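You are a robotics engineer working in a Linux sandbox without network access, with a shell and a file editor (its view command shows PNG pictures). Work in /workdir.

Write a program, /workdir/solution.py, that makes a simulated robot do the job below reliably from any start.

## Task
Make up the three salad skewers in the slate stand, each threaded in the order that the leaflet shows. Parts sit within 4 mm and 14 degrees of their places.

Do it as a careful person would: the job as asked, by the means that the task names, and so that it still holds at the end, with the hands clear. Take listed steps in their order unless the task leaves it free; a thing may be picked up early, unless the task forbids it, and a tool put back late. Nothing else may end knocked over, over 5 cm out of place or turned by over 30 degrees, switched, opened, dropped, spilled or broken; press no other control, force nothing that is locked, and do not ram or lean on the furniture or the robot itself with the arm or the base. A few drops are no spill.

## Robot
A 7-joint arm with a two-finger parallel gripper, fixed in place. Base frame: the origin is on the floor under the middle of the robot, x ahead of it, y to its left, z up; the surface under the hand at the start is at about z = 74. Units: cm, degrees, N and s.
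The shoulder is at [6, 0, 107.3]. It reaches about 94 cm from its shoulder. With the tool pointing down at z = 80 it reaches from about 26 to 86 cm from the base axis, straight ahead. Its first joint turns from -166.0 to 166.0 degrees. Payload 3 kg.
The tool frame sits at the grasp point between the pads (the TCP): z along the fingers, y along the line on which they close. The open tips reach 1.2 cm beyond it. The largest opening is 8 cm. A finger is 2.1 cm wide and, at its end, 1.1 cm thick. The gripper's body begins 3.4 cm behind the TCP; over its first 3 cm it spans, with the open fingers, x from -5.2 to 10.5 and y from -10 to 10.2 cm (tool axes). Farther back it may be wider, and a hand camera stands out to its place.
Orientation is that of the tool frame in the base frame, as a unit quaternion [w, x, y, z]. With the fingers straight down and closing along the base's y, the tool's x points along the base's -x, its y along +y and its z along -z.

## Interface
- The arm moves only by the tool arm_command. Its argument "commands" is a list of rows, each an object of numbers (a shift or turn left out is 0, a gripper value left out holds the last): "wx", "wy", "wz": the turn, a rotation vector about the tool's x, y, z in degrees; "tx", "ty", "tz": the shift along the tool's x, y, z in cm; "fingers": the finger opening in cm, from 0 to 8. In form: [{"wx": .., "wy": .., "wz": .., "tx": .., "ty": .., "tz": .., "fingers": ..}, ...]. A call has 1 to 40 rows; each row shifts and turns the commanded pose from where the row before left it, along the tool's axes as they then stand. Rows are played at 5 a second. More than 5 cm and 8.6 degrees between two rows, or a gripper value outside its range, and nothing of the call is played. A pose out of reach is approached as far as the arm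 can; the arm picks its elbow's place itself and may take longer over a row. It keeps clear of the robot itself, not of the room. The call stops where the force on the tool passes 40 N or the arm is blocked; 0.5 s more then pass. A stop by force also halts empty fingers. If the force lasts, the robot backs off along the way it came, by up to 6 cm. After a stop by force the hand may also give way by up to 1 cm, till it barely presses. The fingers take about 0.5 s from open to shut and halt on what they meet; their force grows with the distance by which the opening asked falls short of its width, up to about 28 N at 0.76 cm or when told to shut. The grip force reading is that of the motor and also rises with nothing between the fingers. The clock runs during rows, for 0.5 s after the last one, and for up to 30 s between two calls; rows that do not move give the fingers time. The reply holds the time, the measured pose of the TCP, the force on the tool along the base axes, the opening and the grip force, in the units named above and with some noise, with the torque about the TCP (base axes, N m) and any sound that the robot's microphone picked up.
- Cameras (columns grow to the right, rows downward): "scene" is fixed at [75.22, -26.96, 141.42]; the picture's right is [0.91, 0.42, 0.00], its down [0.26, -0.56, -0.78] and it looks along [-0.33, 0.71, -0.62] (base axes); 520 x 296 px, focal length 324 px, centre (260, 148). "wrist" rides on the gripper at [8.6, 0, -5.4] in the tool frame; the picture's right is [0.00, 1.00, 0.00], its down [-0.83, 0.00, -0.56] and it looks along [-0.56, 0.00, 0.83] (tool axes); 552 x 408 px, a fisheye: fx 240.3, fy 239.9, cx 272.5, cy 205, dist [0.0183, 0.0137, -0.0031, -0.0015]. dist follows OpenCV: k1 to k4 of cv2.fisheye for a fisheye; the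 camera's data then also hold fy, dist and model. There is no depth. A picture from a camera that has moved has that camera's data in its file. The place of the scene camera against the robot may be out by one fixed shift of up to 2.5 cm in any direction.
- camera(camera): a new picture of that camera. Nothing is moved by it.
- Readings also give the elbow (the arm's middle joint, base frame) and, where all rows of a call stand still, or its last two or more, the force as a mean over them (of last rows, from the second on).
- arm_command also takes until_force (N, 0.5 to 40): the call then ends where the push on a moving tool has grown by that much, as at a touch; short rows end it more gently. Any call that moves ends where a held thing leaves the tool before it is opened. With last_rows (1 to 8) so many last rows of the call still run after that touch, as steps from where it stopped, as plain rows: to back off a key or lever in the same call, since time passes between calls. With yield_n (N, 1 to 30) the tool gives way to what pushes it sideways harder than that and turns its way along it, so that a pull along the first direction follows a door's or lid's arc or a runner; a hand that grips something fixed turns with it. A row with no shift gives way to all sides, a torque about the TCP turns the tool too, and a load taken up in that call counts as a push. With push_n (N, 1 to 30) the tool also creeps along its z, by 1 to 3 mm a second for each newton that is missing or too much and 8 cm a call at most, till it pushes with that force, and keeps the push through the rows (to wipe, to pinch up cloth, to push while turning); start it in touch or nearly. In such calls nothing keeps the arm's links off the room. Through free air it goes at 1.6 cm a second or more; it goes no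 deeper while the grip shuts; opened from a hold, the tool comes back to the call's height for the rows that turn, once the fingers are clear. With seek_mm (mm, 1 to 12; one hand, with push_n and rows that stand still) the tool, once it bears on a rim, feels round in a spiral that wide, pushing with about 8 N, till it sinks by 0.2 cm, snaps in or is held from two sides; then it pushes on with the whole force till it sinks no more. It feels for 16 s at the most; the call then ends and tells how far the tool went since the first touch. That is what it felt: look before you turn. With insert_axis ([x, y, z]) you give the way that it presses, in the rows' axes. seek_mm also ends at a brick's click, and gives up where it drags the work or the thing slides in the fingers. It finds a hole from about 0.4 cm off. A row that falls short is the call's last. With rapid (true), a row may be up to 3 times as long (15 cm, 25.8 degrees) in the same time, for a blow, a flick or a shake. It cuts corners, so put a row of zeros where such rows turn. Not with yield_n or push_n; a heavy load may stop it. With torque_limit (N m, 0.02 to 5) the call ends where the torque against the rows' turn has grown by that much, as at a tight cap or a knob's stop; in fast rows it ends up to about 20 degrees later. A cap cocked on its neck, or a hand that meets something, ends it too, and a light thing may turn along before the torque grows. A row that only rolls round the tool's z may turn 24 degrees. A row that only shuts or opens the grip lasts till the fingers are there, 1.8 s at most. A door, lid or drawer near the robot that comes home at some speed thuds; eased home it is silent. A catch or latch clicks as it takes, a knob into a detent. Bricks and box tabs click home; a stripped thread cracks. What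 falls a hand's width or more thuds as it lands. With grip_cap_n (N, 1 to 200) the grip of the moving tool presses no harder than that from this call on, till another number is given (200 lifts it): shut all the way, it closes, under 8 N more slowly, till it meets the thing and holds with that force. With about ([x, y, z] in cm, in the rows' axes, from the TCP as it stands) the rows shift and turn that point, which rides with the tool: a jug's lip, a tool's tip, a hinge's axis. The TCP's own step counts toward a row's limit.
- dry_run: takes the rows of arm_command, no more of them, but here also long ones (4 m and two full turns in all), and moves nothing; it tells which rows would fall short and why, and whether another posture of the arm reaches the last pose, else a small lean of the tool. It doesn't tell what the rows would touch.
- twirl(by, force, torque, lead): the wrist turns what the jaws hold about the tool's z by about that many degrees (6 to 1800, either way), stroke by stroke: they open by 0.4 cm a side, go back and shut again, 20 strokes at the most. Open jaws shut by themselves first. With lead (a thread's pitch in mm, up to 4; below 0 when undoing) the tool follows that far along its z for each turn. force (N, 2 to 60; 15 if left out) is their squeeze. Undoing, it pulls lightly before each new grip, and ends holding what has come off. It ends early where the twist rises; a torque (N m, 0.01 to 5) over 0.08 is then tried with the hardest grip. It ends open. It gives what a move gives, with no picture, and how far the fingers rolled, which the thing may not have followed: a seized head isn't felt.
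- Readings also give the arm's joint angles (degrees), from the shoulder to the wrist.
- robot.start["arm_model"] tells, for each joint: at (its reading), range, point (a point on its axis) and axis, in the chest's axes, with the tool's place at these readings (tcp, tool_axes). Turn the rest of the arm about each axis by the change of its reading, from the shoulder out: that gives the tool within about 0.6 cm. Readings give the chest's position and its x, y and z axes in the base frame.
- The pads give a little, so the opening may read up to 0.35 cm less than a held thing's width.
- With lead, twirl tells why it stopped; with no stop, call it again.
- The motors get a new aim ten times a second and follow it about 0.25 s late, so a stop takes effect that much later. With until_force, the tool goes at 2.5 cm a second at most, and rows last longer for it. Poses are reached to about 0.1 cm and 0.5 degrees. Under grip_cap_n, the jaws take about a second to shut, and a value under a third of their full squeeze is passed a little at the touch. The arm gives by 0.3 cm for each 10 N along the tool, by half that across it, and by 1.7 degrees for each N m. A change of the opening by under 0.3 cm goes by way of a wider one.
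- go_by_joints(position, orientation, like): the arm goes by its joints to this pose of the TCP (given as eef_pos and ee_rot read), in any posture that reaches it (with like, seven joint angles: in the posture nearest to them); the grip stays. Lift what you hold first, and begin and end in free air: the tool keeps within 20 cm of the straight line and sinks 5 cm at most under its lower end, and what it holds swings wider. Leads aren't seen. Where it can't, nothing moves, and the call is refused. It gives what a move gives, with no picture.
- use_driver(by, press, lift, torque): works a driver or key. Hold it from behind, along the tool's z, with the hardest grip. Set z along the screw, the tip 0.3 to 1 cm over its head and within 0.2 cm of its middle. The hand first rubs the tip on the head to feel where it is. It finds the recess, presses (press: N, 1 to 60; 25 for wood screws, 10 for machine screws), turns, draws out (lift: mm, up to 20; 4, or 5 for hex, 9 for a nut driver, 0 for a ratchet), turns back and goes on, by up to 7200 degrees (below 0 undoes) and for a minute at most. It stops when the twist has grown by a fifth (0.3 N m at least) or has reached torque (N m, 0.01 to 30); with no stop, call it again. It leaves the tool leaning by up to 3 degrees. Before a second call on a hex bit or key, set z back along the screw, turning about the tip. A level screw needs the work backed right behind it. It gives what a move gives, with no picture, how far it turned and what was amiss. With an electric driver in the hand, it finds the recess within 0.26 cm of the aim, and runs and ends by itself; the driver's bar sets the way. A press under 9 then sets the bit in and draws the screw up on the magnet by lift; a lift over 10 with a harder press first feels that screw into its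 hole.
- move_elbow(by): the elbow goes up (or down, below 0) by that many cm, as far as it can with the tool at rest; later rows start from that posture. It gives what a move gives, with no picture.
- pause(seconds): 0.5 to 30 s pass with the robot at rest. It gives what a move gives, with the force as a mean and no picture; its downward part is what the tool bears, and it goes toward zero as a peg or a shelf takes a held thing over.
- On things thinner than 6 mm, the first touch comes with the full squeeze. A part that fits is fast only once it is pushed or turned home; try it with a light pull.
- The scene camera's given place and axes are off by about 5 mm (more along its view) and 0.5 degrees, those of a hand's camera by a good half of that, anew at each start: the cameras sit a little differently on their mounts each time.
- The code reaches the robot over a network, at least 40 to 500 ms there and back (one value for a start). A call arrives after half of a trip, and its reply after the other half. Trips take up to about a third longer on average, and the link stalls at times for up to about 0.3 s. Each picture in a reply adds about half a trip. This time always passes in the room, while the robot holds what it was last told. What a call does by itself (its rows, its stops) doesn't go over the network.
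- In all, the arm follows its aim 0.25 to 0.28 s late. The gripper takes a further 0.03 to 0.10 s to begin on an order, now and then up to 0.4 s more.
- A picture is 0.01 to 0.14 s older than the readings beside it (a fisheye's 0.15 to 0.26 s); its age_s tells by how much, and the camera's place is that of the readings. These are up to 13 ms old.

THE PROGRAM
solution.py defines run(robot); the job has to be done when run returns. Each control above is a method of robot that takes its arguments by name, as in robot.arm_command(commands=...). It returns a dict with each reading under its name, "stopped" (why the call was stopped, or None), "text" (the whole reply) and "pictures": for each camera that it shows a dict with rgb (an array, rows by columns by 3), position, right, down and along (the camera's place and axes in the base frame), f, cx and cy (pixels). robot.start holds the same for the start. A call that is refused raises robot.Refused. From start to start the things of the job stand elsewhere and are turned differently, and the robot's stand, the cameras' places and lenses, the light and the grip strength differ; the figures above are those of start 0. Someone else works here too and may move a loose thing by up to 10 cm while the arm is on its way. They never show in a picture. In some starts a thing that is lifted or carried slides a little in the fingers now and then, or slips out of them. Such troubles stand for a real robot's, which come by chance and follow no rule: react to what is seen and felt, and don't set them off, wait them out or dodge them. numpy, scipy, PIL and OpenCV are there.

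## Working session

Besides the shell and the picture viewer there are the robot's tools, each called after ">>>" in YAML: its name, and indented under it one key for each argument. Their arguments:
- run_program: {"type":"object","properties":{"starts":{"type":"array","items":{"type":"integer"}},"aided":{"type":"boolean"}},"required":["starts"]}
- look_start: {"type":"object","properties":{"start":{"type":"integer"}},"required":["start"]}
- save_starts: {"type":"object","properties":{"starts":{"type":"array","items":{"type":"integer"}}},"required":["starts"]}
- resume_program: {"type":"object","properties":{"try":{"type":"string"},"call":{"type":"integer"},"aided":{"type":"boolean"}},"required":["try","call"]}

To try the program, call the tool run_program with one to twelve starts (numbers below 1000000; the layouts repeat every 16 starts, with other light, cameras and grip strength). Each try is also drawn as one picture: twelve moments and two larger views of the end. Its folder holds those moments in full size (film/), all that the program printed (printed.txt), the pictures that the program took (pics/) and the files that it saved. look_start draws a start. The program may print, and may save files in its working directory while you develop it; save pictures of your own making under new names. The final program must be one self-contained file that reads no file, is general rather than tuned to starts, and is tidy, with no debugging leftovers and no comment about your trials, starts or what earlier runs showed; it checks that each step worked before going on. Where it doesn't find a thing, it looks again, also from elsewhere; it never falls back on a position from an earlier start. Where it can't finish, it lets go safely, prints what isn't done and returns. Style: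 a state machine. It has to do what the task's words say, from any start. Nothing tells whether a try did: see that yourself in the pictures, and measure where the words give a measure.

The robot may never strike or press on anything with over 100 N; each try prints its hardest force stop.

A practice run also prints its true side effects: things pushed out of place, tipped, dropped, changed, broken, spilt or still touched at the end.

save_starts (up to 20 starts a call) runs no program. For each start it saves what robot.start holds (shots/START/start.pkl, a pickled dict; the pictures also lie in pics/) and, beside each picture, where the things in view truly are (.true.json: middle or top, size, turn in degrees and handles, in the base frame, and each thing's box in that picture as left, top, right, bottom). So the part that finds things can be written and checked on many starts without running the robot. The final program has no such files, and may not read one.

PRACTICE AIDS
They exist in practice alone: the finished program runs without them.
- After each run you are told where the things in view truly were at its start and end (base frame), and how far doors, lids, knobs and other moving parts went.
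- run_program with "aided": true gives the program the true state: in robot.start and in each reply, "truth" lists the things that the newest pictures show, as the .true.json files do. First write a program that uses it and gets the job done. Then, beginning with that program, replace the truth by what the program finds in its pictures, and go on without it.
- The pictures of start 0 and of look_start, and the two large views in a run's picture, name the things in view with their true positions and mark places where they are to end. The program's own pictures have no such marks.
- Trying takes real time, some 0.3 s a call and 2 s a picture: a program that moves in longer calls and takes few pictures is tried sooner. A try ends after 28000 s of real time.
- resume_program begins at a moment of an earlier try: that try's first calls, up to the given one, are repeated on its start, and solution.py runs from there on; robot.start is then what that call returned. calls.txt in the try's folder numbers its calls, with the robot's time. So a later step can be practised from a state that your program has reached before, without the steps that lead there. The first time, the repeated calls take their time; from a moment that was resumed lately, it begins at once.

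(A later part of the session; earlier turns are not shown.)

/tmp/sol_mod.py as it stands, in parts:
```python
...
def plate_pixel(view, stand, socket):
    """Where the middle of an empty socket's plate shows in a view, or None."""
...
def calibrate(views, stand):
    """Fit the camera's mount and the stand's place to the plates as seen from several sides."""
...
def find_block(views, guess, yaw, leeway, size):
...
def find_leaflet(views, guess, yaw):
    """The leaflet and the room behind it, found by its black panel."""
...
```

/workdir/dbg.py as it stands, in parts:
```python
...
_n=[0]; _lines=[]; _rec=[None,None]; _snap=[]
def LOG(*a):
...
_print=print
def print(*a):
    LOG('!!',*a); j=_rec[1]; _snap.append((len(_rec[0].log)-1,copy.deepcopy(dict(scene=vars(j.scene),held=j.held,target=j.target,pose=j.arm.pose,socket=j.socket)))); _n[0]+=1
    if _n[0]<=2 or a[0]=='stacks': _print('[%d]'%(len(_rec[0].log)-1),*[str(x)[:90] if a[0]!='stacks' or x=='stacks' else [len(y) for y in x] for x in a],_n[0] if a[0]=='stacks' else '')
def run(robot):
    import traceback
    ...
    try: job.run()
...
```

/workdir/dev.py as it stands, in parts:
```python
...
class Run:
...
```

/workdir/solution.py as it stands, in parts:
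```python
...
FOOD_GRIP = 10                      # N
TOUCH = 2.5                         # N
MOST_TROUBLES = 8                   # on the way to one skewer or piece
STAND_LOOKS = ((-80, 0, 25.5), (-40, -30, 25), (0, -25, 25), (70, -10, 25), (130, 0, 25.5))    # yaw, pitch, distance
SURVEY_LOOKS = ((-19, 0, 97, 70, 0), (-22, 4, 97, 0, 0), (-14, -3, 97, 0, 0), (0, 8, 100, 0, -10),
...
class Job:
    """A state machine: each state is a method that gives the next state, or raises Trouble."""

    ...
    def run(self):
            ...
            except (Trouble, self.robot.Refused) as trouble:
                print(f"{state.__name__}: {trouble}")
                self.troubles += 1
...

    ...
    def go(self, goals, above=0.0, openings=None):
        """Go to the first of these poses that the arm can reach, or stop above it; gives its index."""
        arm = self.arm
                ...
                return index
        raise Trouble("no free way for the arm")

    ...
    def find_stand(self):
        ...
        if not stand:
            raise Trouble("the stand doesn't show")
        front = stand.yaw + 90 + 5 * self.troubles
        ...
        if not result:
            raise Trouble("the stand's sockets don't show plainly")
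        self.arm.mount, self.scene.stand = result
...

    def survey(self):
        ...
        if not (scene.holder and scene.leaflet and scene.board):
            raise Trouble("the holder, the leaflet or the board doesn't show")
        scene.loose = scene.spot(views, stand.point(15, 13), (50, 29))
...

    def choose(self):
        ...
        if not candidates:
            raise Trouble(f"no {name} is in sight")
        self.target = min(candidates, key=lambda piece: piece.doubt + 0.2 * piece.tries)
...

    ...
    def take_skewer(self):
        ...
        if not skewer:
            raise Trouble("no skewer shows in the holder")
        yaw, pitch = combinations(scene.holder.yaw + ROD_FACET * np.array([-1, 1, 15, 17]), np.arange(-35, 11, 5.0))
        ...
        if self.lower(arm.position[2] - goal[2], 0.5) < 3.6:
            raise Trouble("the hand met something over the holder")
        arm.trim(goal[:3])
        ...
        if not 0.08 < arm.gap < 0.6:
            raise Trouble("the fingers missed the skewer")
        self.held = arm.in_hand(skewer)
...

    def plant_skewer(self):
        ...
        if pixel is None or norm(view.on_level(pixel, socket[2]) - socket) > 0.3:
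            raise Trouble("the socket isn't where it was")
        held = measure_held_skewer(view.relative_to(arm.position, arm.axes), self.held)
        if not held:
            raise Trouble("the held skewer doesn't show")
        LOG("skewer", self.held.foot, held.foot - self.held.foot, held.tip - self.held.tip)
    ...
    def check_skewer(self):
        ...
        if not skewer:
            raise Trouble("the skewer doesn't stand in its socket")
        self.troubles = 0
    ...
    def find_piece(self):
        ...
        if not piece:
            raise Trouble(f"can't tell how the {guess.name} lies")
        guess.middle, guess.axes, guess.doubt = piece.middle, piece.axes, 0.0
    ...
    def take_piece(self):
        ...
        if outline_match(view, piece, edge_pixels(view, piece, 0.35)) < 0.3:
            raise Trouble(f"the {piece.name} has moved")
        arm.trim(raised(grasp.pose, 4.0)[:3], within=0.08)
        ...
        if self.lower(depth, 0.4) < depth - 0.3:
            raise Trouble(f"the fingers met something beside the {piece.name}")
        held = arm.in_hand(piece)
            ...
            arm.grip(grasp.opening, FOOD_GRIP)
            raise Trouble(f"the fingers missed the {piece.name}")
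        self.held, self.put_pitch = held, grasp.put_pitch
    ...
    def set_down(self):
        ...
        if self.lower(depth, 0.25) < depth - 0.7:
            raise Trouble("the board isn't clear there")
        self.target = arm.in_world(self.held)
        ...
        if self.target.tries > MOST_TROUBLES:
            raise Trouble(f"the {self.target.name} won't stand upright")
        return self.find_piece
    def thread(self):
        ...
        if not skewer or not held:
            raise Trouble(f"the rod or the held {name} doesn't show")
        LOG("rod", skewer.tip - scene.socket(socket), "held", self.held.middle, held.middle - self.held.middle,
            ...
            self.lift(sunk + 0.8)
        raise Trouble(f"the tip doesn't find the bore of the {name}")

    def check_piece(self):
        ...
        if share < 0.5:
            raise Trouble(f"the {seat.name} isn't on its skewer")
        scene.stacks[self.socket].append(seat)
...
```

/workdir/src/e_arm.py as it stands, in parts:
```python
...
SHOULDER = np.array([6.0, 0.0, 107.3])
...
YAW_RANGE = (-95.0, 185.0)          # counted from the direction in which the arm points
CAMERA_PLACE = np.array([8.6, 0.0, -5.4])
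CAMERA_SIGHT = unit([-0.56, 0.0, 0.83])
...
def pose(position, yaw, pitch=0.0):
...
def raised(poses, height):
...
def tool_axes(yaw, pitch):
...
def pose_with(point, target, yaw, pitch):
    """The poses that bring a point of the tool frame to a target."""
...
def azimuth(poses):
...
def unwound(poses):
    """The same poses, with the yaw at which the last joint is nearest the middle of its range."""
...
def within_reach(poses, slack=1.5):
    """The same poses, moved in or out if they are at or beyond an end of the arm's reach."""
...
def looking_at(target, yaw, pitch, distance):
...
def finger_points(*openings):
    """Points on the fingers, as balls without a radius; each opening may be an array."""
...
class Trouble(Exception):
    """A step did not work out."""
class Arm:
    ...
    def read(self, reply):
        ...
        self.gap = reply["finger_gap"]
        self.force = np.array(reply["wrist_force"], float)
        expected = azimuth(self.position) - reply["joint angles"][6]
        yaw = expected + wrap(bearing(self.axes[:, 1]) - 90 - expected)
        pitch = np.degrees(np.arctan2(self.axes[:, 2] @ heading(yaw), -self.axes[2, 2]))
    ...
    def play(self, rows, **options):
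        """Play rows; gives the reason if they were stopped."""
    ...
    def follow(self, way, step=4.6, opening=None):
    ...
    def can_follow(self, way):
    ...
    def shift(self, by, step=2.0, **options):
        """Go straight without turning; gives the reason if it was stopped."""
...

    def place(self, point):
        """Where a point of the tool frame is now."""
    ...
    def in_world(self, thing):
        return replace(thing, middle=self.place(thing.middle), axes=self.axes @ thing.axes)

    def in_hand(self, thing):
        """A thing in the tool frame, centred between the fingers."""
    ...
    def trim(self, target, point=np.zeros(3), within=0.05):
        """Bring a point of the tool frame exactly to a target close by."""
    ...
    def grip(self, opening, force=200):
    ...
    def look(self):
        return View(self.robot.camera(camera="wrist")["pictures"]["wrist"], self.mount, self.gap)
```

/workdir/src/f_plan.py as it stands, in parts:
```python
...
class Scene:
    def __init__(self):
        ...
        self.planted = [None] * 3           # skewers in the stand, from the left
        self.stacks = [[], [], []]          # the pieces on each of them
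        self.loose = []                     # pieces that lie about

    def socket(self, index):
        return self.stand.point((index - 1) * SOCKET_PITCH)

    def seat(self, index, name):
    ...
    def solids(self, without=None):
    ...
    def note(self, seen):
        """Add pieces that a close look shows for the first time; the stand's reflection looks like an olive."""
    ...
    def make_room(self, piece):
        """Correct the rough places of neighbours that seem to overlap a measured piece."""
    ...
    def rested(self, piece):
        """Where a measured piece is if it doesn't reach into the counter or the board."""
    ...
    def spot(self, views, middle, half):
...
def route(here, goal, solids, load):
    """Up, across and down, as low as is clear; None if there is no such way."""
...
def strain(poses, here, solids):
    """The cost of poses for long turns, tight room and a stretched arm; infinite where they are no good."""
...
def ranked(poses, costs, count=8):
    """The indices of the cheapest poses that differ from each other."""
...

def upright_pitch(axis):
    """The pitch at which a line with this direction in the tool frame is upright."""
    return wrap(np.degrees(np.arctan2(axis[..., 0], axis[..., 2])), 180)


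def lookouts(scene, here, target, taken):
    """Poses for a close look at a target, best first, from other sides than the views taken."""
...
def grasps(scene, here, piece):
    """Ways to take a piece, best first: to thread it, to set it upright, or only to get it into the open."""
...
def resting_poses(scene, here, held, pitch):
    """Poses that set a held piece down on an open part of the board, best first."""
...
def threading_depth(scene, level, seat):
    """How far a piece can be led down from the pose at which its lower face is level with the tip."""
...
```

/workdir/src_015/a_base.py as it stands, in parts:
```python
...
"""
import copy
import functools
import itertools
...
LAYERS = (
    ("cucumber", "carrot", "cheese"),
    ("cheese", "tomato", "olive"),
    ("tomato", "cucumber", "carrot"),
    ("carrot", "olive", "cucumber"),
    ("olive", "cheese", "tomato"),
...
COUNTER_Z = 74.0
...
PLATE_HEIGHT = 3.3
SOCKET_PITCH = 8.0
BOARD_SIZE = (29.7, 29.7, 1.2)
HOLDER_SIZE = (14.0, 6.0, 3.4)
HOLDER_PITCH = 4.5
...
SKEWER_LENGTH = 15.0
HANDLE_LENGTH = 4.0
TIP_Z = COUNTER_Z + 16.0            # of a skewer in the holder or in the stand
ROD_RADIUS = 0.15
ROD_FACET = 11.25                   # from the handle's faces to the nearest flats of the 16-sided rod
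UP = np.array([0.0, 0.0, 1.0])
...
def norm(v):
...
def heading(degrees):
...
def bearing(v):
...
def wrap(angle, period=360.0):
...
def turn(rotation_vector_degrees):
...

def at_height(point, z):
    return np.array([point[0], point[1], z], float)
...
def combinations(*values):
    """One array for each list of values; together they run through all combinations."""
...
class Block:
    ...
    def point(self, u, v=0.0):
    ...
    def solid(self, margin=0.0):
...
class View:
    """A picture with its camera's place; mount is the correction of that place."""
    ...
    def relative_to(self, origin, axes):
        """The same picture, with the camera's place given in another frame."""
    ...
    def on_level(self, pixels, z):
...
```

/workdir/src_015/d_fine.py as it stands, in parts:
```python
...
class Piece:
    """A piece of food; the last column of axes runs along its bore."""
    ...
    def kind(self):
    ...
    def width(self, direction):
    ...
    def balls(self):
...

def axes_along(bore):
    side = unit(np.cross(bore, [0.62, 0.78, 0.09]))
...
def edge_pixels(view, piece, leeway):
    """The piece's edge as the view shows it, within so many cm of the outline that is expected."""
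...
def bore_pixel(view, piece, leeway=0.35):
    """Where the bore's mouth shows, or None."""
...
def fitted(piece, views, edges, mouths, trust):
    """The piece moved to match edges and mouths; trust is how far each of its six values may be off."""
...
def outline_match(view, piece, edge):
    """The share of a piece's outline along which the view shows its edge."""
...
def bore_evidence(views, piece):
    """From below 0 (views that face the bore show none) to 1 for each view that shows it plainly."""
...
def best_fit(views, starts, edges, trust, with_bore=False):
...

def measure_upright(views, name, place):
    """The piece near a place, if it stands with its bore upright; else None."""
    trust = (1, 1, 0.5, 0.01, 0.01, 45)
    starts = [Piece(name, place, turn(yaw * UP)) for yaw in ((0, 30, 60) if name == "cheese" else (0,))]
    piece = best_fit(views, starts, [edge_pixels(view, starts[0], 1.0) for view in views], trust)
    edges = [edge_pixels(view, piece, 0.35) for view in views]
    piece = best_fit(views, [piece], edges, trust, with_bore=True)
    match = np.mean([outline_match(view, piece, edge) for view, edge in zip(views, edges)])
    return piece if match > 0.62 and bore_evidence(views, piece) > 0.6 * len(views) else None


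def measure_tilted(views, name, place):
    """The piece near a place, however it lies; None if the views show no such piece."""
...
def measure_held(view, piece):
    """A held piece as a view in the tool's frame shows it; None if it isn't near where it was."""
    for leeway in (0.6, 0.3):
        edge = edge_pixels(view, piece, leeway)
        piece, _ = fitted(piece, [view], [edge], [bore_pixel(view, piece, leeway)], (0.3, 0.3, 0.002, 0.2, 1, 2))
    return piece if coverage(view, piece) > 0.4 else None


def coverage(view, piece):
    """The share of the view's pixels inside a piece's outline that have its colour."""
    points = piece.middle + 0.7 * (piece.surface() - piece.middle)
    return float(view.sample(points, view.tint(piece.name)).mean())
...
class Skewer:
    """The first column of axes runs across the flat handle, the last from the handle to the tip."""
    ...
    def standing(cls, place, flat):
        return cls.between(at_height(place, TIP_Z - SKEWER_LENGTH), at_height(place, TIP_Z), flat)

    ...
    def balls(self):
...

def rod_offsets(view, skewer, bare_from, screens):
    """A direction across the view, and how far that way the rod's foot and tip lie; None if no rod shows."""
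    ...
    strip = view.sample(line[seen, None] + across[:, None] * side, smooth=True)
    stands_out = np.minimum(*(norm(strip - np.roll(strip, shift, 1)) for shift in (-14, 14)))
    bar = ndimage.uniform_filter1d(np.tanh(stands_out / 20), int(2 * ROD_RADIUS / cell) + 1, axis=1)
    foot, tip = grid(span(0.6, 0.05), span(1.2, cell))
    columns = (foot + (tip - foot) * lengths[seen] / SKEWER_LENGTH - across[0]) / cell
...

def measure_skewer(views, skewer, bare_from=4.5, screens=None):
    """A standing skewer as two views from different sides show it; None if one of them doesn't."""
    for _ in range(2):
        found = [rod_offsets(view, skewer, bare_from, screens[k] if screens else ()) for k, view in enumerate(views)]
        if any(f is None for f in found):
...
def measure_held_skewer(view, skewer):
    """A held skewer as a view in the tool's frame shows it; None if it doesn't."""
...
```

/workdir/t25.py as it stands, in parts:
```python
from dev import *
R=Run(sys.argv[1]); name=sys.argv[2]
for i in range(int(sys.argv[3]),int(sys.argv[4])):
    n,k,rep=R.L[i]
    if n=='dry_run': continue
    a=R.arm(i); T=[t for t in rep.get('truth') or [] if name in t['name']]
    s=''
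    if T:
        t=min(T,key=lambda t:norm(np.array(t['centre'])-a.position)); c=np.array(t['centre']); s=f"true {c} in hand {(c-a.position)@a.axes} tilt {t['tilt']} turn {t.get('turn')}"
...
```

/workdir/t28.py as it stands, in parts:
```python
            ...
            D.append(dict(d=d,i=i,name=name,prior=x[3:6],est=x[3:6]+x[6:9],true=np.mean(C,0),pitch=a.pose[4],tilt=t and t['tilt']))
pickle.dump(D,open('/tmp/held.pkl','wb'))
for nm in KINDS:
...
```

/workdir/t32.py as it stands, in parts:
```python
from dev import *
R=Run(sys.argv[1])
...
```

```bash
cd /workdir; cat /tmp/o1; grep -c gone runs/015_*/dbg.txt | tr '\n' ' '; grep -h 'plant ' runs/015_*/dbg.txt | awk '{print $NF}' | sort -n | tr '\n' ' '; python3 t25.py 015_start25 cheese 244 253; python3 t32.py 015_start25 244 253
```

```text
Counter({'direct': 697, 'put': 3}) 698.5432131290436
runs/015_start17/dbg.txt:0 runs/015_start19/dbg.txt:0 runs/015_start20/dbg.txt:0 runs/015_start22/dbg.txt:0 runs/015_start23/dbg.txt:0 runs/015_start24/dbg.txt:0 runs/015_start25/dbg.txt:0 runs/015_start26/dbg.txt:0 runs/015_start27/dbg.txt:0 runs/015_start28/dbg.txt:0 runs/015_start29/dbg.txt:0 runs/015_start31/dbg.txt:0 -0.40 -0.35 -0.34 -0.33 -0.33 -0.33 -0.31 -0.30 -0.30 -0.27 -0.27 -0.27 -0.25 -0.10 -0.07 -0.06 -0.04 -0.04 -0.03 -0.03 -0.01 0.01 0.05 2.15 2.17 2.21 2.25 2.25 2.27 2.27 2.28 2.29 2.29 2.31 2.32 2.33 2.33 2.33 2.34 2.34 2.36 2.37 2.37 2.37 2.38 2.38 2.38 2.38 2.39 2.40 2.41 2.41 2.41 2.42 2.42 2.43 2.44 244 arm [ 79.16  31.65  81.66 -44.67  19.87] gap 7.94 F [0.1 0.1 0. ] g 0.1  true [80.7 30.2 75. ] in hand [0.28 0.07 6.98] tilt 90 turn None
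245 cam [ 79.16  31.65  81.66 -44.67  19.87] gap 7.94 F [0.1 0.1 0. ] g 0.1  true [80.7 30.2 75. ] in hand [0.28 0.07 6.98] tilt 90 turn None
247 arm [81.26 30.35 79.77 20.36 10.13] gap 3.43 F [0.  0.2 0.2] g 0.1  true [80.7 30.2 75. ] in hand [1.41 0.06 4.59] tilt 90 turn None
248 cam [81.26 30.35 79.77 20.36 10.13] gap 3.43 F [0.  0.2 0.2] g 0.1  true [80.7 30.2 75. ] in hand [1.41 0.06 4.59] tilt 90 turn None
249 arm [81.11 30.39 79.52 20.36 10.13] gap 3.3 F [ 0.2 -0.6  0. ] g 0.0  true [80.7 30.2 75. ] in hand [ 1.24 -0.03  4.37] tilt 90 turn None
250 arm [81.01 30.34 76.53 20.36 10.13] gap 3.3 F [-0.4  0.2  0. ] g 0.0 stopped in row 10: t true [80.7 30.2 75. ] in hand [ 0.6  -0.02  1.45] tilt 90 turn None
251 arm [81.   30.32 76.21 20.36 10.13] gap 3.3 F [-1.4 -0.4 -0.7] g 0.0 stopped in row 3: th true [80.7 30.2 75. ] in hand [ 0.53 -0.01  1.13] tilt 90 turn None
252 arm [81.01 30.3  80.12 20.36 10.13] gap 3.3 F [-0.3  0.  -0.1] g 0.1  true [80.7 30.2 75. ] in hand [1.22 0.02 4.98] tilt 90 turn None
244 [ 79.16  31.65  81.66 -44.67  19.87] [ 34.  64. -13.  60.  -9.  52.  79.] [33.41, 16.38, 114.08] L 69.0
247 [81.26 30.35 79.77 20.36 10.13] [ 17.  66.   9.  57. -11.  47.   6.] [36.6, 10.38, 112.66] L 69.4
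249 [81.11 30.39 79.52 20.36 10.13] [ 17.  66.   9.  58. -12.  47.   6.] [36.62, 10.59, 112.64] L 69.3
250 [81.01 30.34 76.53 20.36 10.13] [ 17.  70.   9.  56. -12.  45.   6.] [36.84, 10.82, 110.5] L 69.6
251 [81.   30.32 76.21 20.36 10.13] [ 17.  70.   9.  55. -12.  45.   6.] [36.43, 10.49, 110.35] L 69.7
252 [81.01 30.3  80.12 20.36 10.13] [ 17.  65.   9.  59. -11.  47.   6.] [36.37, 10.23, 113.15] L 69.1
```

```bash
cd /workdir && python3 - <<'E'
def sub(f,a,b):
    s=open(f).read(); assert s.count(a)==1,(f,a,s.count(a)); open(f,'w').write(s.replace(a,b))
a='src/a_base.py'; e='src/e_arm.py'; p='src/f_plan.py'; d='src/d_fine.py'
sub(a,"import copy\n","import contextlib\nimport copy\n")
sub(a,'''def at_height(point, z):''','''def moved(thing, origin, axes):
    """A thing that is given in a frame with this origin and these axes, in the outer frame."""
    return replace(thing, middle=origin + axes @ thing.middle, axes=axes @ thing.axes)


def at_height(point, z):''')
sub(d,'''def measure_upright(views, name, place):
    """The piece near a place, if it stands with its bore upright; else None."""
    trust = (1, 1, 0.5, 0.01, 0.01, 45)
    starts = [Piece(name, place, turn(yaw * UP)) for yaw in ((0, 30, 60) if name == "cheese" else (0,))]
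    piece = best_fit(views, starts, [edge_pixels(view, starts[0], 1.0) for view in views], trust)
    edges = [edge_pixels(view, piece, 0.35) for view in views]
    piece = best_fit(views, [piece], edges, trust, with_bore=True)
    match = np.mean([outline_match(view, piece, edge) for view, edge in zip(views, edges)])
    return piece if match > 0.62 and bore_evidence(views, piece) > 0.6 * len(views) else None
''','''def measure_upright(views, name, place, with_bore=True):
    """The piece near a place, if it stands with its bore upright; else None."""
    trust = (1, 1, 0.5, 0.01, 0.01, 45)
    starts = [Piece(name, place, turn(yaw * UP)) for yaw in ((0, 30, 60) if name == "cheese" else (0,))]
    piece = best_fit(views, starts, [edge_pixels(view, starts[0], 1.0) for view in views], trust)
    edges = [edge_pixels(view, piece, 0.35) for view in views]
    piece = best_fit(views, [piece], edges, trust, with_bore)
    match = np.mean([outline_match(view, piece, edge) for view, edge in zip(views, edges)])
    if not with_bore:
        LOG("top match", float(match))
        return piece if match > 0.4 else None
    return piece if match > 0.62 and bore_evidence(views, piece) > 0.6 * len(views) else None
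''')
sub(d,'''    """A held piece as a view in the tool's frame shows it; None if it isn't near where it was."""
    for leeway in (0.6, 0.3):
        edge = edge_pixels(view, piece, leeway)
        piece, _ = fitted(piece, [view], [edge], [bore_pixel(view, piece, leeway)], (0.3, 0.3, 0.002, 0.2, 1, 2))
    return piece if coverage(view, piece) > 0.4 else None
''','''    """A held piece, which may have slid along its bore, as a view in the tool's frame shows it; or None."""
    origin, level = np.zeros(3), turn(upright_pitch(piece.bore) * np.eye(3)[1])
    view, piece = view.relative_to(origin, level), moved(piece, origin, level.T)
    slid = [replace(piece, middle=piece.middle + slide * UP) for slide in (0.0, 0.5, 1.0)]
    piece = max(slid, key=lambda guess: outline_match(view, guess, edge_pixels(view, guess, 0.3)))
    for leeway in (0.5, 0.3):
        edge = edge_pixels(view, piece, leeway)
        piece, _ = fitted(piece, [view], [edge], [bore_pixel(view, piece, leeway)], (0.012, 0.3, 0.3, 0.2, 0.5, 2))
    return moved(piece, origin, level) if coverage(view, piece) > 0.4 else None
''')
sub(d,'''def axes_along(bore):''','''def upright_pitch(axis):
    """The pitch of the hand at which a line with this direction in the tool frame is upright."""
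    return wrap(np.degrees(np.arctan2(axis[..., 0], axis[..., 2])), 180)


def axes_along(bore):''')
sub(p,'''def upright_pitch(axis):
    """The pitch at which a line with this direction in the tool frame is upright."""
    return wrap(np.degrees(np.arctan2(axis[..., 0], axis[..., 2])), 180)


''','')
sub(d,'''    stands_out = np.minimum(*(norm(strip - np.roll(strip, shift, 1)) for shift in (-14, 14)))
    bar = ndimage.uniform_filter1d(np.tanh(stands_out / 20), int(2 * ROD_RADIUS / cell) + 1, axis=1)
    foot, tip''','''    bar = rod_likeness(strip, round(ROD_RADIUS / cell))
    foot, tip''')
sub(d,'''def rod_offsets(view''','''def rod_likeness(strip, radius):
    """For each pixel: how much an upright bar around it differs from both sides and has an edge on each."""
    def beside(image, shift):
        return np.roll(image, -shift, 1), np.roll(image, shift, 1)

    differs = np.minimum(*(norm(strip - side) for side in beside(strip, radius + 8)))
    edge = np.tanh(norm(ndimage.gaussian_filter(strip, (1.5, 1.5, 0), order=(0, 1, 0))) / 1.5)
    edged = np.mean(beside(edge, radius), 0) - np.mean(beside(edge, radius + 8), 0)
    return (ndimage.uniform_filter1d(np.tanh(differs / 20), 2 * radius + 1, axis=1) + edged) / 2


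def rod_offsets(view''')
sub(d,"def measure_skewer(views, skewer, bare_from=4.5, screens=None):","def measure_skewer(views, skewer, bare_from, screens):")
sub(d,"[rod_offsets(view, skewer, bare_from, screens[k] if screens else ()) for k, view in enumerate(views)]","[rod_offsets(view, skewer, bare_from, hiding) for view, hiding in zip(views, screens)]")
sub(e,'''        expected = azimuth(self.position) - reply["joint angles"][6]
''','''        self.joints = np.array(reply["joint angles"], float)
        expected = azimuth(self.position) - self.joints[6]
''')
sub(e,'''        self.force = np.array(reply["wrist_force"], float)
''','')
sub(e,'''        return replace(thing, middle=self.place(thing.middle), axes=self.axes @ thing.axes)
''','''        return moved(thing, self.position, self.axes)
''')
sub(e,'''    def place(self, point):''','''    def rise(self, z):
        """Go straight up to a height, as far as the arm can."""
        if self.position[2] < z:
            self.shift((z - self.position[2]) * UP)

    def raise_elbow(self):
        """Bring the elbow back on top if it has swung aside."""
        if abs(self.joints[2]) > 25:
            with contextlib.suppress(self.robot.Refused):
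                self.read(self.robot.move_elbow(by=20))

    def untwist(self):
        """Take up the plain posture, high over the counter, if the wrist or the shoulder has flipped over."""
        if max(abs(self.joints[2]), abs(self.joints[4])) > 100:
            self.rise(CLEAR_Z)
            yaw = float(azimuth(self.pose))
            x, y, z, w = Rotation.from_matrix(tool_axes(yaw, 0.0)).as_quat().tolist()
            self.read(self.robot.go_by_joints(position=at_height(SHOULDER + 42 * heading(yaw), CLEAR_Z).tolist(),
                                              orientation=[w, x, y, z], like=[yaw, -15, 0, 140, 0, 55, 0]))

    def place(self, point):''')
sub(e,"CAMERA_PLACE =","CLEAR_Z = COUNTER_Z + 30.0          # at which the hand is above all things\nCAMERA_PLACE =")
sub(p,'''        self.stacks = [[], [], []]          # the pieces on each of them
''','''        self.stacks = [[], [], []]          # the pieces on each of them
        self.approved = [False] * 3         # whether each was seen to be complete and upright
''')
sub(p,'''        return self.stand.point((index - 1) * SOCKET_PITCH)
''','''        return replace(self.stand, top=self.stand.point((index - 1) * SOCKET_PITCH))
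''')
E
cat > src/g_job.py <<'E'


# ---------------------------------------------------------------- the job

FOOD_GRIP = 10                      # N
TOUCH = 2.5                         # N
HOVER = 1.3                         # over a socket or a tip, before feeling for it
MOST_LEAN = 0.25                    # of a finished skewer's top piece from its socket
MOST_TROUBLES = 10                  # on the way to one skewer or piece
MOST_STATES = 400
STAND_LOOKS = ((-80, 0, 25.5), (-40, -30, 25), (0, -25, 25), (70, -10, 25), (130, 0, 25.5))    # yaw, pitch, distance
SURVEY_LOOKS = ((-19, 0, 97, 70, 0), (-22, 4, 97, 0, 0), (-14, -3, 97, 0, 0), (0, 8, 100, 0, -10),
                (16, -2, 100, 0, 0), (18, 12, 100, 0, -10), (34, 10, 100, 0, -10), (34, -4, 100, 0, 0),
                (46, 4, 100, 0, -10))                           # along and across the stand, z, yaw, pitch
SOCKET_SEARCH = ((0, 0, 0), (0.15, 0, 0), (-0.15, 0, 0), (0, 0.12, 0), (0, -0.12, 0), (0, 0, 10), (0, 0, -10),
                 (0.3, 0, 0), (-0.3, 0, 0), (0, 0, 20), (0, 0, -20), (0.45, 0, 0), (-0.45, 0, 0))
BORE_SEARCH = ((0, 0, 0), (0.17, 0, 0), (-0.17, 0, 0), (0, 0.15, 0), (0, -0.15, 0), (0.34, 0, 0),
               (-0.34, 0, 0))                                   # both: shift ahead, shift to the left, twist
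ROD_IN_VIEW = np.array([1.5, 0.0, 4.5])                         # a tip's place in the tool frame for a look


class Job:
    """A state machine: each state is a method that gives the next state, or raises Trouble."""

    def __init__(self, robot):
        self.robot = robot
        self.arm = Arm(robot)
        self.scene = Scene()
        self.socket = 0             # that is worked on
        self.target = None          # the piece that is worked on
        self.held = None            # a piece or a skewer, in the tool frame
        self.put_pitch = 0.0        # at which the held piece can be set down
        self.slot = None            # of the holder, from which the held skewer came
        self.troubles = 0

    def run(self):
        state = self.find_stand
        for _ in range(MOST_STATES):
            try:
                state = state()
            except (Trouble, self.robot.Refused) as trouble:
                print(f"{state.__name__}: {trouble}")
                self.troubles += 1
                state = self.recover
            if state is None or self.troubles > MOST_TROUBLES + (3 if self.held else 0):
                break
        self.finish()

    # ------------------------------------------------------------ moving and looking

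    def go(self, goals, above=0.0, openings=None):
        """Go to the first of these poses that the arm can reach, or stop above it; gives its index."""
        arm = self.arm
        arm.raise_elbow()
        for index, goal in enumerate(goals):
            opening = None if openings is None else openings[index]
            load = finger_points(arm.gap, opening or arm.gap)
            if self.held:
                load = np.vstack([load, self.held.balls()])
            way = route(arm.pose, raised(goal, above), self.scene.solids(), load)
            if way and arm.can_follow(way + [goal]):
                arm.follow(way, opening=opening)
                return index
        raise Trouble("no free way for the arm")

    def look_from(self, goals):
        self.go(goals, openings=None if self.held else [8.0] * len(goals))
        return self.arm.look()

    def free_poses(self, poses, extra_cost=0.0):
        return poses[ranked(poses, strain(poses, self.arm.pose, self.scene.solids()) + extra_cost)]

    def rod_views(self, skewer, row_yaw, pitches, variation):
        """Two views of a standing skewer: first slantwise, then square to its row."""
        for sides in (np.array([35, 145, 215, 325]) + variation, np.array([90, 270])):
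            yaw, pitch = combinations(row_yaw + sides, np.array(pitches, float))
            wanted = pose_with(ROD_IN_VIEW, skewer.tip, yaw, pitch)
            poses = within_reach(wanted)
            cost = np.abs(pitch) / 15 + norm(poses - wanted) + np.abs(wrap(yaw - azimuth(poses))) / 100
            yield self.look_from(self.free_poses(poses, cost))

    def look_at_rod(self, skewer, row_yaw, bare_from=HANDLE_LENGTH + 0.5, pitches=(0, -15, 15)):
        """Measure a standing skewer; gives it, or None, and the last view."""
        stacked = [piece.solid() for stack in self.scene.stacks for piece in stack]
        for variation in (0, -25):
            views, screens = [], []
            for view in self.rod_views(skewer, row_yaw, pitches, variation):
                views.append(view)
                screens.append(stacked + ([self.arm.in_world(self.held).solid()] if self.held else []))
            measured = measure_skewer(views, skewer, bare_from, screens)
            if measured:
                break
        return measured, views[-1]

    def lower(self, depth, step):
        """Go down till the hand rests on something; gives how far it went."""
        start = self.arm.position[2]
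        for _ in range(5):
            z = self.arm.position[2]
            rest = z - (start - depth)
            if rest < 0.2 or not self.arm.shift(-rest * UP, step, until_force=TOUCH) or z - self.arm.position[2] < 0.12:
                break
        return start - self.arm.position[2]

    def lower_to(self, goal, step):
        """Go down to a pose from above it; gives how far short of it the hand stays."""
        self.arm.trim(at_height(goal, self.arm.position[2]), within=0.08)
        depth = self.arm.position[2] - goal[2]
        return depth - self.lower(depth, step)

    def feel_in(self, point, target, pitch, hops, depth, enough):
        """Lower a point of the held thing onto a target, hop by hop, till it sinks in; tells whether it did."""
        yaw = self.arm.pose[3]
        for ahead, left, twist in hops:
            aim = target + HOVER * UP + ahead * heading(yaw) + left * heading(yaw + 90)
            self.arm.follow([pose_with(point, aim, yaw + twist, pitch)], step=1.0)
            self.arm.trim(aim, point)
            sunk = self.lower(HOVER + depth, 0.17) - HOVER
            LOG("feel", float(ahead), float(left), float(twist), sunk, depth)
            if sunk > enough:
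                return True
            self.lift(sunk + HOVER)
        return False

    def hover_skewer(self, slot):
        """Bring the held skewer upright over a slot, with its handle along it; gives the hand's pitch."""
        pitch = upright_pitch(self.held.axes[:, 2])
        yaws = slot.yaw - bearing(tool_axes(0.0, pitch) @ self.held.axes[:, 0]) + np.array([0, 180])
        self.go(self.free_poses(pose_with(self.held.foot, slot.top, yaws, pitch)), above=6.0)
        return pitch

    def stick_in(self, slot, pitch):
        if not self.feel_in(self.held.foot, slot.top, pitch, SOCKET_SEARCH, slot.top[2] - FOOT_Z, enough=1.1):
            raise Trouble("the handle doesn't find its slot")
        self.let_go(2.5, 5.0)

    def lift(self, height):
        self.arm.follow([raised(self.arm.pose, height)], step=1.5)

    def let_go(self, opening, height):
        self.arm.grip(opening, FOOD_GRIP)
        self.held = None
        self.lift(height)

    # ------------------------------------------------------------ states: finding the things

    def wide_views(self):
        yield self.arm.look()
        yield View(self.robot.camera(camera="scene")["pictures"]["scene"])
        for yaw in (45, 70, 20, 95, -5, -30, -55, -80):
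            yield self.look_from([pose(at_height(45 * heading(yaw), CLEAR_Z), yaw)])

    def find_stand(self):
        z = COUNTER_Z + PLATE_HEIGHT
        stand = next(filter(None, (find_stand(view, z) for view in self.wide_views())), None)
        if not stand:
            raise Trouble("the stand doesn't show")
        front = stand.yaw + 90 + 5 * self.troubles
        views = [self.look_from([looking_at(stand.top, front, 0, 30)])]
        stand = find_stand(views[0], z) or stand
        for yaw, pitch, distance in STAND_LOOKS:
            views.append(self.look_from([looking_at(stand.top, front + yaw, pitch, distance)]))
        result = calibrate(views, stand)
        if not result:
            raise Trouble("the stand's sockets don't show plainly")
        self.arm.mount, self.scene.stand = result
        return self.survey

    def survey(self):
        scene, stand = self.scene, self.scene.stand
        front = stand.yaw + 90 + 5 * self.troubles
        views = [self.look_from([within_reach(unwound(pose(at_height(stand.point(u, v), z), front + yaw, pitch)))])
                 for u, v, z, yaw, pitch in SURVEY_LOOKS]
        if None in scene.planted:
            scene.holder = find_block(views[:4], stand.point(-23, 5), stand.yaw + 90, (14, 14, 90), HOLDER_SIZE)
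            scene.spare = [Skewer.standing(scene.holder.point(k * HOLDER_PITCH), scene.holder.along)
                           for k in (-1, 0, 1) if scene.holder]
        scene.leaflet = find_leaflet(views[1:2] + views[3:6], stand.point(9, 29), stand.yaw) or scene.leaflet
        scene.board = find_block(views[2:], stand.point(33, 4), stand.yaw, (13, 13, 30), BOARD_SIZE) or scene.board
        if not scene.is_mapped():
            raise Trouble("the holder, the leaflet or the board doesn't show")
        scene.loose = scene.spot(views, stand.point(15, 13), (50, 29))
        LOG("survey", [(piece.name, round(piece.doubt, 2)) for piece in scene.loose])
        return self.choose

    def choose(self):
        scene = self.scene
        if None in scene.planted:
            self.socket = scene.planted.index(None)
            return self.take_skewer
        heights = [len(stack) for stack in scene.stacks]
        if min(heights) < len(LAYERS):
            self.socket = heights.index(min(heights))
            name = LAYERS[min(heights)][self.socket]
            candidates = [piece for piece in scene.loose if piece.name == name]
            if not candidates:
                raise Trouble(f"no {name} is in sight")
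            self.target = min(candidates, key=lambda piece: piece.doubt + 0.2 * piece.tries)
            return self.find_piece
        if False in scene.approved:
            self.socket = scene.approved.index(False)
            return self.inspect
        return None

    # ------------------------------------------------------------ states: a skewer

    def take_skewer(self):
        arm, scene = self.arm, self.scene
        if not scene.spare:
            raise Trouble("no skewer shows in the holder")
        guess = min(scene.spare, key=lambda skewer: norm(skewer.tip - SHOULDER))
        skewer, _ = self.look_at_rod(guess, scene.holder.yaw)
        if not skewer:
            scene.spare.remove(guess)
            return self.take_skewer
        yaw, pitch = combinations(scene.holder.yaw + ROD_FACET * np.array([-1, 1, 15, 17]), np.arange(-35, 11, 5.0))
        poses = self.free_poses(pose_with(np.zeros(3), skewer.point(SKEWER_LENGTH - 1.7), yaw, pitch), np.abs(pitch) / 10)
        goal = poses[self.go(poses, above=4.0, openings=[2.0] * len(poses))]
        if self.lower_to(goal, 0.5) > 0.4:
            raise Trouble("the hand met something over the holder")
        arm.trim(goal[:3])
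        arm.grip(0.0)
        scene.spare.remove(guess)
        if not EMPTY_GAP < arm.gap < 0.6:
            raise Trouble("the fingers missed the skewer")
        self.held, self.slot = arm.in_hand(skewer), replace(scene.holder, top=at_height(skewer.foot, scene.holder.top[2]))
        self.lift(5.0)
        return self.plant_skewer

    def plant_skewer(self):
        arm, socket = self.arm, self.scene.socket(self.socket)
        pitch = self.hover_skewer(socket)
        view = arm.look()
        pixel = plate_pixel(view, self.scene.stand, self.socket)
        if pixel is None or norm(view.on_level(pixel, socket.top[2]) - socket.top) > 0.3:
            raise Trouble("the socket isn't where it was")
        held = measure_held_skewer(view.relative_to(arm.position, arm.axes), self.held)
        if not held:
            raise Trouble("the held skewer doesn't show")
        LOG("skewer", self.held.foot, held.foot - self.held.foot, held.tip - self.held.tip)
        self.held = held
        self.stick_in(socket, pitch)
        return self.check_skewer

    def return_skewer(self):
        self.stick_in(self.slot, self.hover_skewer(self.slot))
        return self.survey if any(self.scene.planted) else self.find_stand

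    def check_skewer(self):
        scene = self.scene
        scene.planted[self.socket] = Skewer.standing(scene.socket(self.socket).top, scene.stand.along)
        scene.planted[self.socket], _ = self.look_at_rod(scene.planted[self.socket], scene.stand.yaw)
        if not scene.planted[self.socket]:
            raise Trouble("the skewer doesn't stand in its socket")
        self.troubles = 0
        return self.choose

    # ------------------------------------------------------------ states: a piece

    def find_piece(self):
        scene, guess = self.scene, self.target
        guess.tries += 1
        views = []
        for count in (2, 4):
            while len(views) < count:
                views.append(self.look_from(lookouts(scene, self.arm.pose, guess.middle, views)))
            seen = scene.spot(views, guess.middle, (12, 12))
            near = [piece for piece in seen if piece.name == guess.name and norm(piece.middle - guess.middle) < 2]
            piece = near and measure_upright(views, guess.name, near[0].middle)
            if piece or not near:
                break
        else:
            piece = measure_tilted(views, guess.name, near[0].middle)
        scene.note(seen)
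        if not near:
            scene.loose.remove(guess)
            LOG("gone", guess.name, guess.middle)
            return self.choose
        if not piece:
            raise Trouble(f"can't tell how the {guess.name} lies")
        guess.middle, guess.axes, guess.doubt = scene.rested(piece), piece.axes, 0.0
        scene.make_room(guess)
        LOG("piece", guess.name, guess.middle, guess.tilt, len(views), bore_evidence(views, piece))
        return self.take_piece

    def take_piece(self):
        arm, scene, piece = self.arm, self.scene, self.target
        options = grasps(scene, arm.pose, piece)
        grasp = options[self.go([g.pose for g in options], above=4.0, openings=[g.opening for g in options])]
        LOG("grasp", grasp.pose, grasp.opening, grasp.put_pitch)
        view = arm.look()
        if outline_match(view, piece, edge_pixels(view, piece, 0.35)) < 0.3:
            raise Trouble(f"the {piece.name} has moved")
        if self.lower_to(grasp.pose, 0.4) > 0.3:
            raise Trouble(f"the fingers met something beside the {piece.name}")
        held = arm.in_hand(piece)
        arm.grip(0.0, FOOD_GRIP)
        if abs(arm.gap + 0.1 - held.width(np.eye(3)[1])) > 0.4:
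            arm.grip(grasp.opening, FOOD_GRIP)
            raise Trouble(f"the fingers missed the {piece.name}")
        self.held, self.put_pitch = held, grasp.put_pitch
        scene.loose.remove(piece)
        self.lift(3.0)
        return self.thread if np.isnan(grasp.put_pitch) else self.set_down

    def set_down(self):
        arm, scene = self.arm, self.scene
        pitch = upright_pitch(self.held.bore) if np.isnan(self.put_pitch) else self.put_pitch
        poses = resting_poses(scene, arm.pose, self.held, pitch)
        goal = poses[self.go(poses, above=3.0)]
        LOG("put", goal)
        if self.lower_to(goal, 0.25) > 1.0:
            scene.loose.append(replace(arm.in_world(self.held), middle=at_height(goal, scene.board.top[2] + 1)))
            raise Trouble("the board isn't clear there")
        self.target = arm.in_world(self.held)
        scene.loose.append(self.target)
        self.let_go(arm.gap + 1.5, 4.0)
        if self.target.tries > 6:
            raise Trouble(f"the {self.target.name} won't stand upright")
        return self.find_piece

    def thread(self):
        arm, scene, socket = self.arm, self.scene, self.socket
        name, height = self.held.name, self.held.kind.height
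        bare_from = HANDLE_LENGTH + 0.3 + sum(piece.kind.height for piece in scene.stacks[socket])
        skewer, view = self.look_at_rod(scene.planted[socket], scene.stand.yaw, bare_from, [upright_pitch(self.held.bore)])
        held = measure_held(view.relative_to(arm.position, arm.axes), self.held)
        if not skewer or not held:
            raise Trouble(f"the rod or the held {name} doesn't show")
        LOG("rod", skewer.tip - scene.socket(socket).top, "held", self.held.middle, held.middle - self.held.middle, np.degrees(Rotation.from_matrix(held.axes @ self.held.axes.T).as_rotvec()))
        scene.planted[socket], self.held = skewer, held
        mouth, pitch = held.middle + held.bore * height / 2, upright_pitch(held.bore)
        depth = threading_depth(scene, pose_with(mouth, skewer.tip, arm.pose[3], pitch), scene.seat(socket, name))
        if not self.feel_in(mouth, skewer.tip, pitch, BORE_SEARCH, depth, enough=height):
            raise Trouble(f"the tip doesn't find the bore of the {name}")
        self.target = held
        self.let_go(arm.gap + 2.0, TIP_Z + 4 - arm.position[2])
        return self.check_piece

    def check_piece(self):
        scene = self.scene
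        seat = scene.seat(self.socket, self.target.name)
        share = coverage(self.arm.look(), seat)
        LOG("check", share)
        if share < 0.5:
            views = self.rod_views(scene.planted[self.socket], scene.stand.yaw, (0, -15, 15), 0)
            if min([coverage(view, seat) for view in views]) < 0.4:
                raise Trouble(f"the {seat.name} isn't on its skewer")
        scene.stacks[self.socket].append(seat)
        self.troubles = 0
        return self.choose

    # ------------------------------------------------------------ states: a finished skewer

    def inspect(self):
        """The top piece is at its height only if all below it are there, and over the socket only if the rod is upright."""
        scene, socket = self.scene, self.scene.socket(self.socket)
        top, skewer = scene.stacks[self.socket][-1], scene.planted[self.socket]
        views = list(self.rod_views(skewer, socket.yaw, (0, -15, 15), -10 * (self.troubles % 3)))
        top = measure_upright(views, top.name, top.middle, with_bore=False)
        if not top or abs(top.middle[2] - scene.stacks[self.socket][-1].middle[2]) > 0.5:
            raise Trouble("the top piece isn't at its height")
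        lean = (top.middle - socket.top) @ socket.across
        LOG("inspect", top.name, float((top.middle - socket.top) @ socket.along), float(lean), float(top.middle[2] - scene.stacks[self.socket][-1].middle[2]))
        if abs(lean) > MOST_LEAN + 0.03 * self.troubles:
            self.troubles += 1
            return self.straighten
        scene.approved[self.socket] = True
        self.troubles = 0
        return self.choose

    def straighten(self):
        """Pinch the tip of a skewer that leans in its socket, so that it stands on its handle again."""
        socket = self.scene.socket(self.socket)
        tip = at_height(socket.top, TIP_Z - 0.2)
        poses = self.free_poses(pose_with(np.zeros(3), tip, socket.yaw + ROD_FACET * np.array([-1, 1, 15, 17]), 0.0))
        goal = poses[self.go(poses, above=3.5, openings=[3.5] * len(poses))]
        if self.lower_to(goal, 0.4) > 0.4:
            raise Trouble("the hand met something over the skewer")
        self.arm.trim(goal[:3])
        self.arm.grip(0.0, FOOD_GRIP / 2)
        self.let_go(2.5, 4.0)
        return self.inspect

    # ------------------------------------------------------------ after a trouble, and the end

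    def recover(self):
        arm, scene = self.arm, self.scene
        arm.play([{"tx": 0.0}] * 5)
        slipped = self.held and arm.gap < EMPTY_GAP
        if slipped or not self.held and arm.gap < 1:
            self.held = None
            arm.grip(2.5)
        arm.rise(TIP_Z + 4)
        arm.untwist()
        if isinstance(self.held, Skewer):
            return self.plant_skewer if self.troubles % 2 else self.return_skewer
        if self.held:
            return self.set_down
        if not scene.stand:
            return self.find_stand
        return self.survey if slipped or self.troubles % 2 == 0 or not scene.is_mapped() else self.choose

    def finish(self):
        with contextlib.suppress(Trouble, self.robot.Refused):
            if self.held:
                self.lower(self.arm.position[2] - COUNTER_Z, 0.5)
            self.arm.grip(max(self.arm.gap + 1.5, 4.0) if self.held else 8.0)
            self.arm.rise(CLEAR_Z)
        for index, side in enumerate(("left", "middle", "right")):
            missing = ["the skewer"] * (not self.scene.planted[index])
            missing += [layer[index] for layer in LAYERS[len(self.scene.stacks[index]):]]
            if missing:
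                print(f"Not done: the {side} socket lacks {', '.join(missing)}.")
            elif not self.scene.approved[index]:
                print(f"Not done: the {side} skewer could not be confirmed complete and upright.")
        if all(self.scene.approved):
            print("The three skewers are made up.")


def run(robot):
    Job(robot).run()
E
python3 - <<'E'
def sub(f,a,b):
    s=open(f).read(); assert s.count(a)==1,(f,a,s.count(a)); open(f,'w').write(s.replace(a,b))
a='src/a_base.py'; e='src/e_arm.py'; p='src/f_plan.py'; d='src/d_fine.py'; g='src/g_job.py'
sub(a,"TIP_Z = COUNTER_Z + 16.0            # of a skewer in the holder or in the stand\n","FOOT_Z = COUNTER_Z + 1.0            # of a skewer in the holder or in the stand\nTIP_Z = FOOT_Z + SKEWER_LENGTH\n")
sub(d,"at_height(place, TIP_Z - SKEWER_LENGTH)","at_height(place, FOOT_Z)")
sub(g,"TOUCH = 2.5                         # N\n","TOUCH = 2.5                         # N\nEMPTY_GAP = 0.08                    # fingers that shut further hold nothing\n")
sub(g,'''            self.arm.grip(max(self.arm.gap + 1.5, 4.0) if self.held else 8.0)
''','''                self.arm.grip(min(self.arm.gap + 2.0, 8.0))
''')
sub(p,'''    def socket(self, index):
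''','''    def is_mapped(self):
        return all((self.stand, self.board, self.holder, self.leaflet))

    def socket(self, index):
''')
s=open('dbg.py').read()
i=s.index("    if _n[0]<=2"); j=s.index("def run(")
s=s[:i]+"    if _n[0]<=2 or a[0][:3] in('Not','The'): _print('[%d]'%(len(_rec[0].log)-1),*[str(x)[:90] for x in a],_n[0])\n"+s[j:]
open('dbg.py','w').write(s)
E
cat > t29.py <<'E'
from dev import *
S.LOG=lambda *a:None
D=pickle.load(open('/tmp/held.pkl','rb')); RR={}
for x in D:
    R=RR.setdefault(x['d'],None) or RR.__setitem__(x['d'],Run(x['d'])) or RR[x['d']]
    a=R.arm(x['i']); x['view']=R.view(x['i']).relative_to(a.position,a.axes)
    x['piece']=Piece(x['name'],x['prior']-.1*UP,a.axes.T@turn(a.pose[3]*UP))
base=None
for slide in (0,.45,.8):
    E={}; Q=[]
    for x in D:
        p=x['piece']; q=measure_held(x['view'],replace(p,middle=p.middle-slide*p.bore)); Q.append(q)
        if not q: print('none',x['d'],x['i']); continue
        E.setdefault(x['name'],[]).append(np.r_[q.middle-p.middle,np.degrees(Rotation.from_matrix(q.axes@p.axes.T).as_rotvec())[:2]])
    for k,e in E.items(): e=np.array(e); print(slide,'%-9s'%k,np.median(e,0),e.std(0),np.abs(e).max(0))
E
python3 t29.py
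```

```text
0 cucumber  [-0.02  0.01  0.17  0.    0.52] [0.15 0.05 0.21 0.08 1.62] [0.39 0.11 1.07 0.22 5.58]
0 carrot    [-0.01 -0.02  0.08 -0.    1.93] [0.13 0.05 0.1  0.06 2.23] [0.48 0.09 0.29 0.18 7.07]
0 cheese    [-0.01 -0.02  0.06  0.   -0.13] [0.02 0.07 0.19 0.11 0.45] [0.1  0.3  1.02 0.28 2.07]
0 tomato    [-0.   -0.02  0.05  0.    0.05] [0.08 0.05 0.11 0.04 0.22] [0.27 0.09 0.41 0.09 0.42]
0 olive     [-0.   -0.02  0.09  0.01  0.13] [0.01 0.05 0.08 0.03 0.66] [0.05 0.09 0.29 0.07 3.69]
0.45 cucumber  [-0.02 -0.02  0.17 -0.    0.53] [0.16 0.05 0.09 0.08 1.25] [0.42 0.08 0.32 0.22 3.86]
0.45 carrot    [-0.02 -0.02  0.1  -0.    1.3 ] [0.14 0.05 0.1  0.06 2.21] [0.47 0.09 0.28 0.19 7.25]
0.45 cheese    [-0.01 -0.02  0.06  0.   -0.13] [0.01 0.05 0.09 0.11 0.45] [0.05 0.09 0.3  0.28 2.05]
0.45 tomato    [-0.   -0.02  0.05  0.    0.04] [0.08 0.05 0.11 0.04 0.22] [0.26 0.09 0.41 0.11 0.41]
0.45 olive     [-0.   -0.02  0.09  0.01  0.14] [0.01 0.05 0.08 0.03 0.21] [0.05 0.09 0.27 0.07 0.59]
0.8 cucumber  [-0.02 -0.    0.16 -0.    0.46] [0.14 0.05 0.1  0.07 1.52] [0.39 0.08 0.33 0.16 5.28]
0.8 carrot    [-0.01 -0.01  0.09  0.    3.11] [0.11 0.11 0.2  0.07 2.36] [0.33 0.59 0.92 0.18 6.91]
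0.8 cheese    [-0.01 -0.02  0.06 -0.   -0.12] [0.02 0.05 0.18 0.11 0.44] [0.07 0.09 0.85 0.28 2.05]
0.8 tomato    [-0.   -0.02  0.05  0.    0.05] [0.08 0.05 0.11 0.04 0.22] [0.26 0.09 0.41 0.1  0.41]
0.8 olive     [-0.   -0.03  0.09  0.01  0.16] [0.02 0.06 0.15 0.03 0.21] [0.06 0.22 0.66 0.06 0.63]
```

```bash
cd /workdir && python3 - <<'E'
import pickle,collections
D=pickle.load(open('/tmp/held.pkl','rb')); print(collections.Counter((x['name'],None if x['tilt'] is None else min(x['tilt'],180-x['tilt'])) for x in D))
s=open('src/d_fine.py').read()
s=s.replace('''    slid = [replace(piece, middle=piece.middle + slide * UP) for slide in (0.0, 0.5, 1.0)]
    piece = max(slid, key=lambda guess: outline_match(view, guess, edge_pixels(view, guess, 0.3)))
    for leeway in (0.5, 0.3):
        edge = edge_pixels(view, piece, leeway)
        piece, _ = fitted(piece, [view], [edge], [bore_pixel(view, piece, leeway)], (0.012, 0.3, 0.3, 0.2, 0.5, 2))
''','''    slid = [replace(piece, middle=piece.middle + slide * UP) for slide in np.arange(-0.1, 1.25, 0.1)]
    piece = max(slid, key=lambda guess: coverage(view, guess, 0.95) + outline_match(view, guess, edge_pixels(view, guess, 0.3)))
    piece, _ = fitted(piece, [view], [edge_pixels(view, piece, 0.3)], [bore_pixel(view, piece)], (0, 0.3, 0.3, 0, 0, 2))
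''')
s=s.replace('''def coverage(view, piece):
    """The share of the view's pixels inside a piece's outline that have its colour."""
    points = piece.middle + 0.7 * (''','''def coverage(view, piece, scale=0.7):
    """The share of the view's pixels inside a piece's outline that have its colour."""
    points = piece.middle + scale * (''')
open('src/d_fine.py','w').write(s)
E
python3 t29.py
```

```text
Counter({('cheese', 0): 13, ('tomato', 0): 12, ('olive', 0): 11, ('cucumber', 0): 11, ('olive', 1): 10, ('cheese', 1): 9, ('tomato', 1): 8, ('carrot', 1): 7, ('cheese', 2): 6, ('cucumber', 2): 6, ('carrot', 3): 6, ('carrot', 0): 6, ('olive', 2): 6, ('carrot', 2): 5, ('cucumber', 1): 5, ('carrot', 4): 4, ('olive', 3): 4, ('cucumber', 3): 3, ('cheese', 3): 3, ('tomato', 3): 2, ('carrot', 5): 2, ('carrot', 6): 1, ('cheese', 5): 1, ('tomato', 2): 1, ('carrot', 7): 1, ('cucumber', 4): 1, ('tomato', 4): 1})
0 cucumber  [-0.   -0.01  0.06  0.    0.  ] [0.01 0.05 0.08 0.02 0.  ] [0.02 0.08 0.27 0.05 0.  ]
0 carrot    [-0.   -0.02  0.01 -0.   -0.  ] [0.01 0.05 0.1  0.02 0.  ] [0.02 0.09 0.28 0.04 0.  ]
0 cheese    [-0.   -0.02  0.05 -0.    0.  ] [0.01 0.05 0.1  0.07 0.  ] [0.04 0.09 0.3  0.23 0.  ]
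0 tomato    [-0.   -0.02  0.06  0.   -0.  ] [0.01 0.05 0.11 0.01 0.  ] [0.04 0.09 0.41 0.04 0.  ]
0 olive     [-0.01 -0.03  0.09 -0.   -0.  ] [0.01 0.05 0.08 0.01 0.  ] [0.06 0.09 0.27 0.03 0.  ]
0.45 cucumber  [-0.    0.    0.06 -0.01  0.  ] [0.01 0.05 0.08 0.02 0.  ] [0.02 0.08 0.27 0.06 0.  ]
0.45 carrot    [-0.   -0.02  0.01  0.   -0.  ] [0.01 0.04 0.1  0.02 0.  ] [0.02 0.09 0.28 0.05 0.  ]
0.45 cheese    [-0.   -0.02  0.05 -0.01  0.  ] [0.01 0.05 0.1  0.07 0.  ] [0.04 0.09 0.3  0.19 0.  ]
0.45 tomato    [-0.   -0.02  0.06  0.    0.  ] [0.01 0.05 0.11 0.01 0.  ] [0.04 0.09 0.41 0.02 0.  ]
0.45 olive     [-0.01 -0.03  0.09  0.    0.  ] [0.01 0.05 0.08 0.01 0.  ] [0.06 0.08 0.27 0.04 0.  ]
0.8 cucumber  [-0.   -0.01  0.06  0.    0.  ] [0.01 0.05 0.08 0.02 0.  ] [0.02 0.08 0.27 0.05 0.  ]
0.8 carrot    [-0.   -0.02  0.01  0.   -0.  ] [0.01 0.05 0.1  0.02 0.  ] [0.02 0.09 0.28 0.04 0.  ]
0.8 cheese    [-0.   -0.02  0.05 -0.    0.  ] [0.01 0.05 0.1  0.08 0.  ] [0.04 0.09 0.3  0.22 0.  ]
0.8 tomato    [-0.   -0.02  0.06 -0.   -0.  ] [0.01 0.05 0.11 0.01 0.  ] [0.04 0.09 0.41 0.04 0.  ]
0.8 olive     [-0.01 -0.03  0.09 -0.    0.  ] [0.01 0.05 0.08 0.01 0.  ] [0.06 0.09 0.27 0.03 0.  ]
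```

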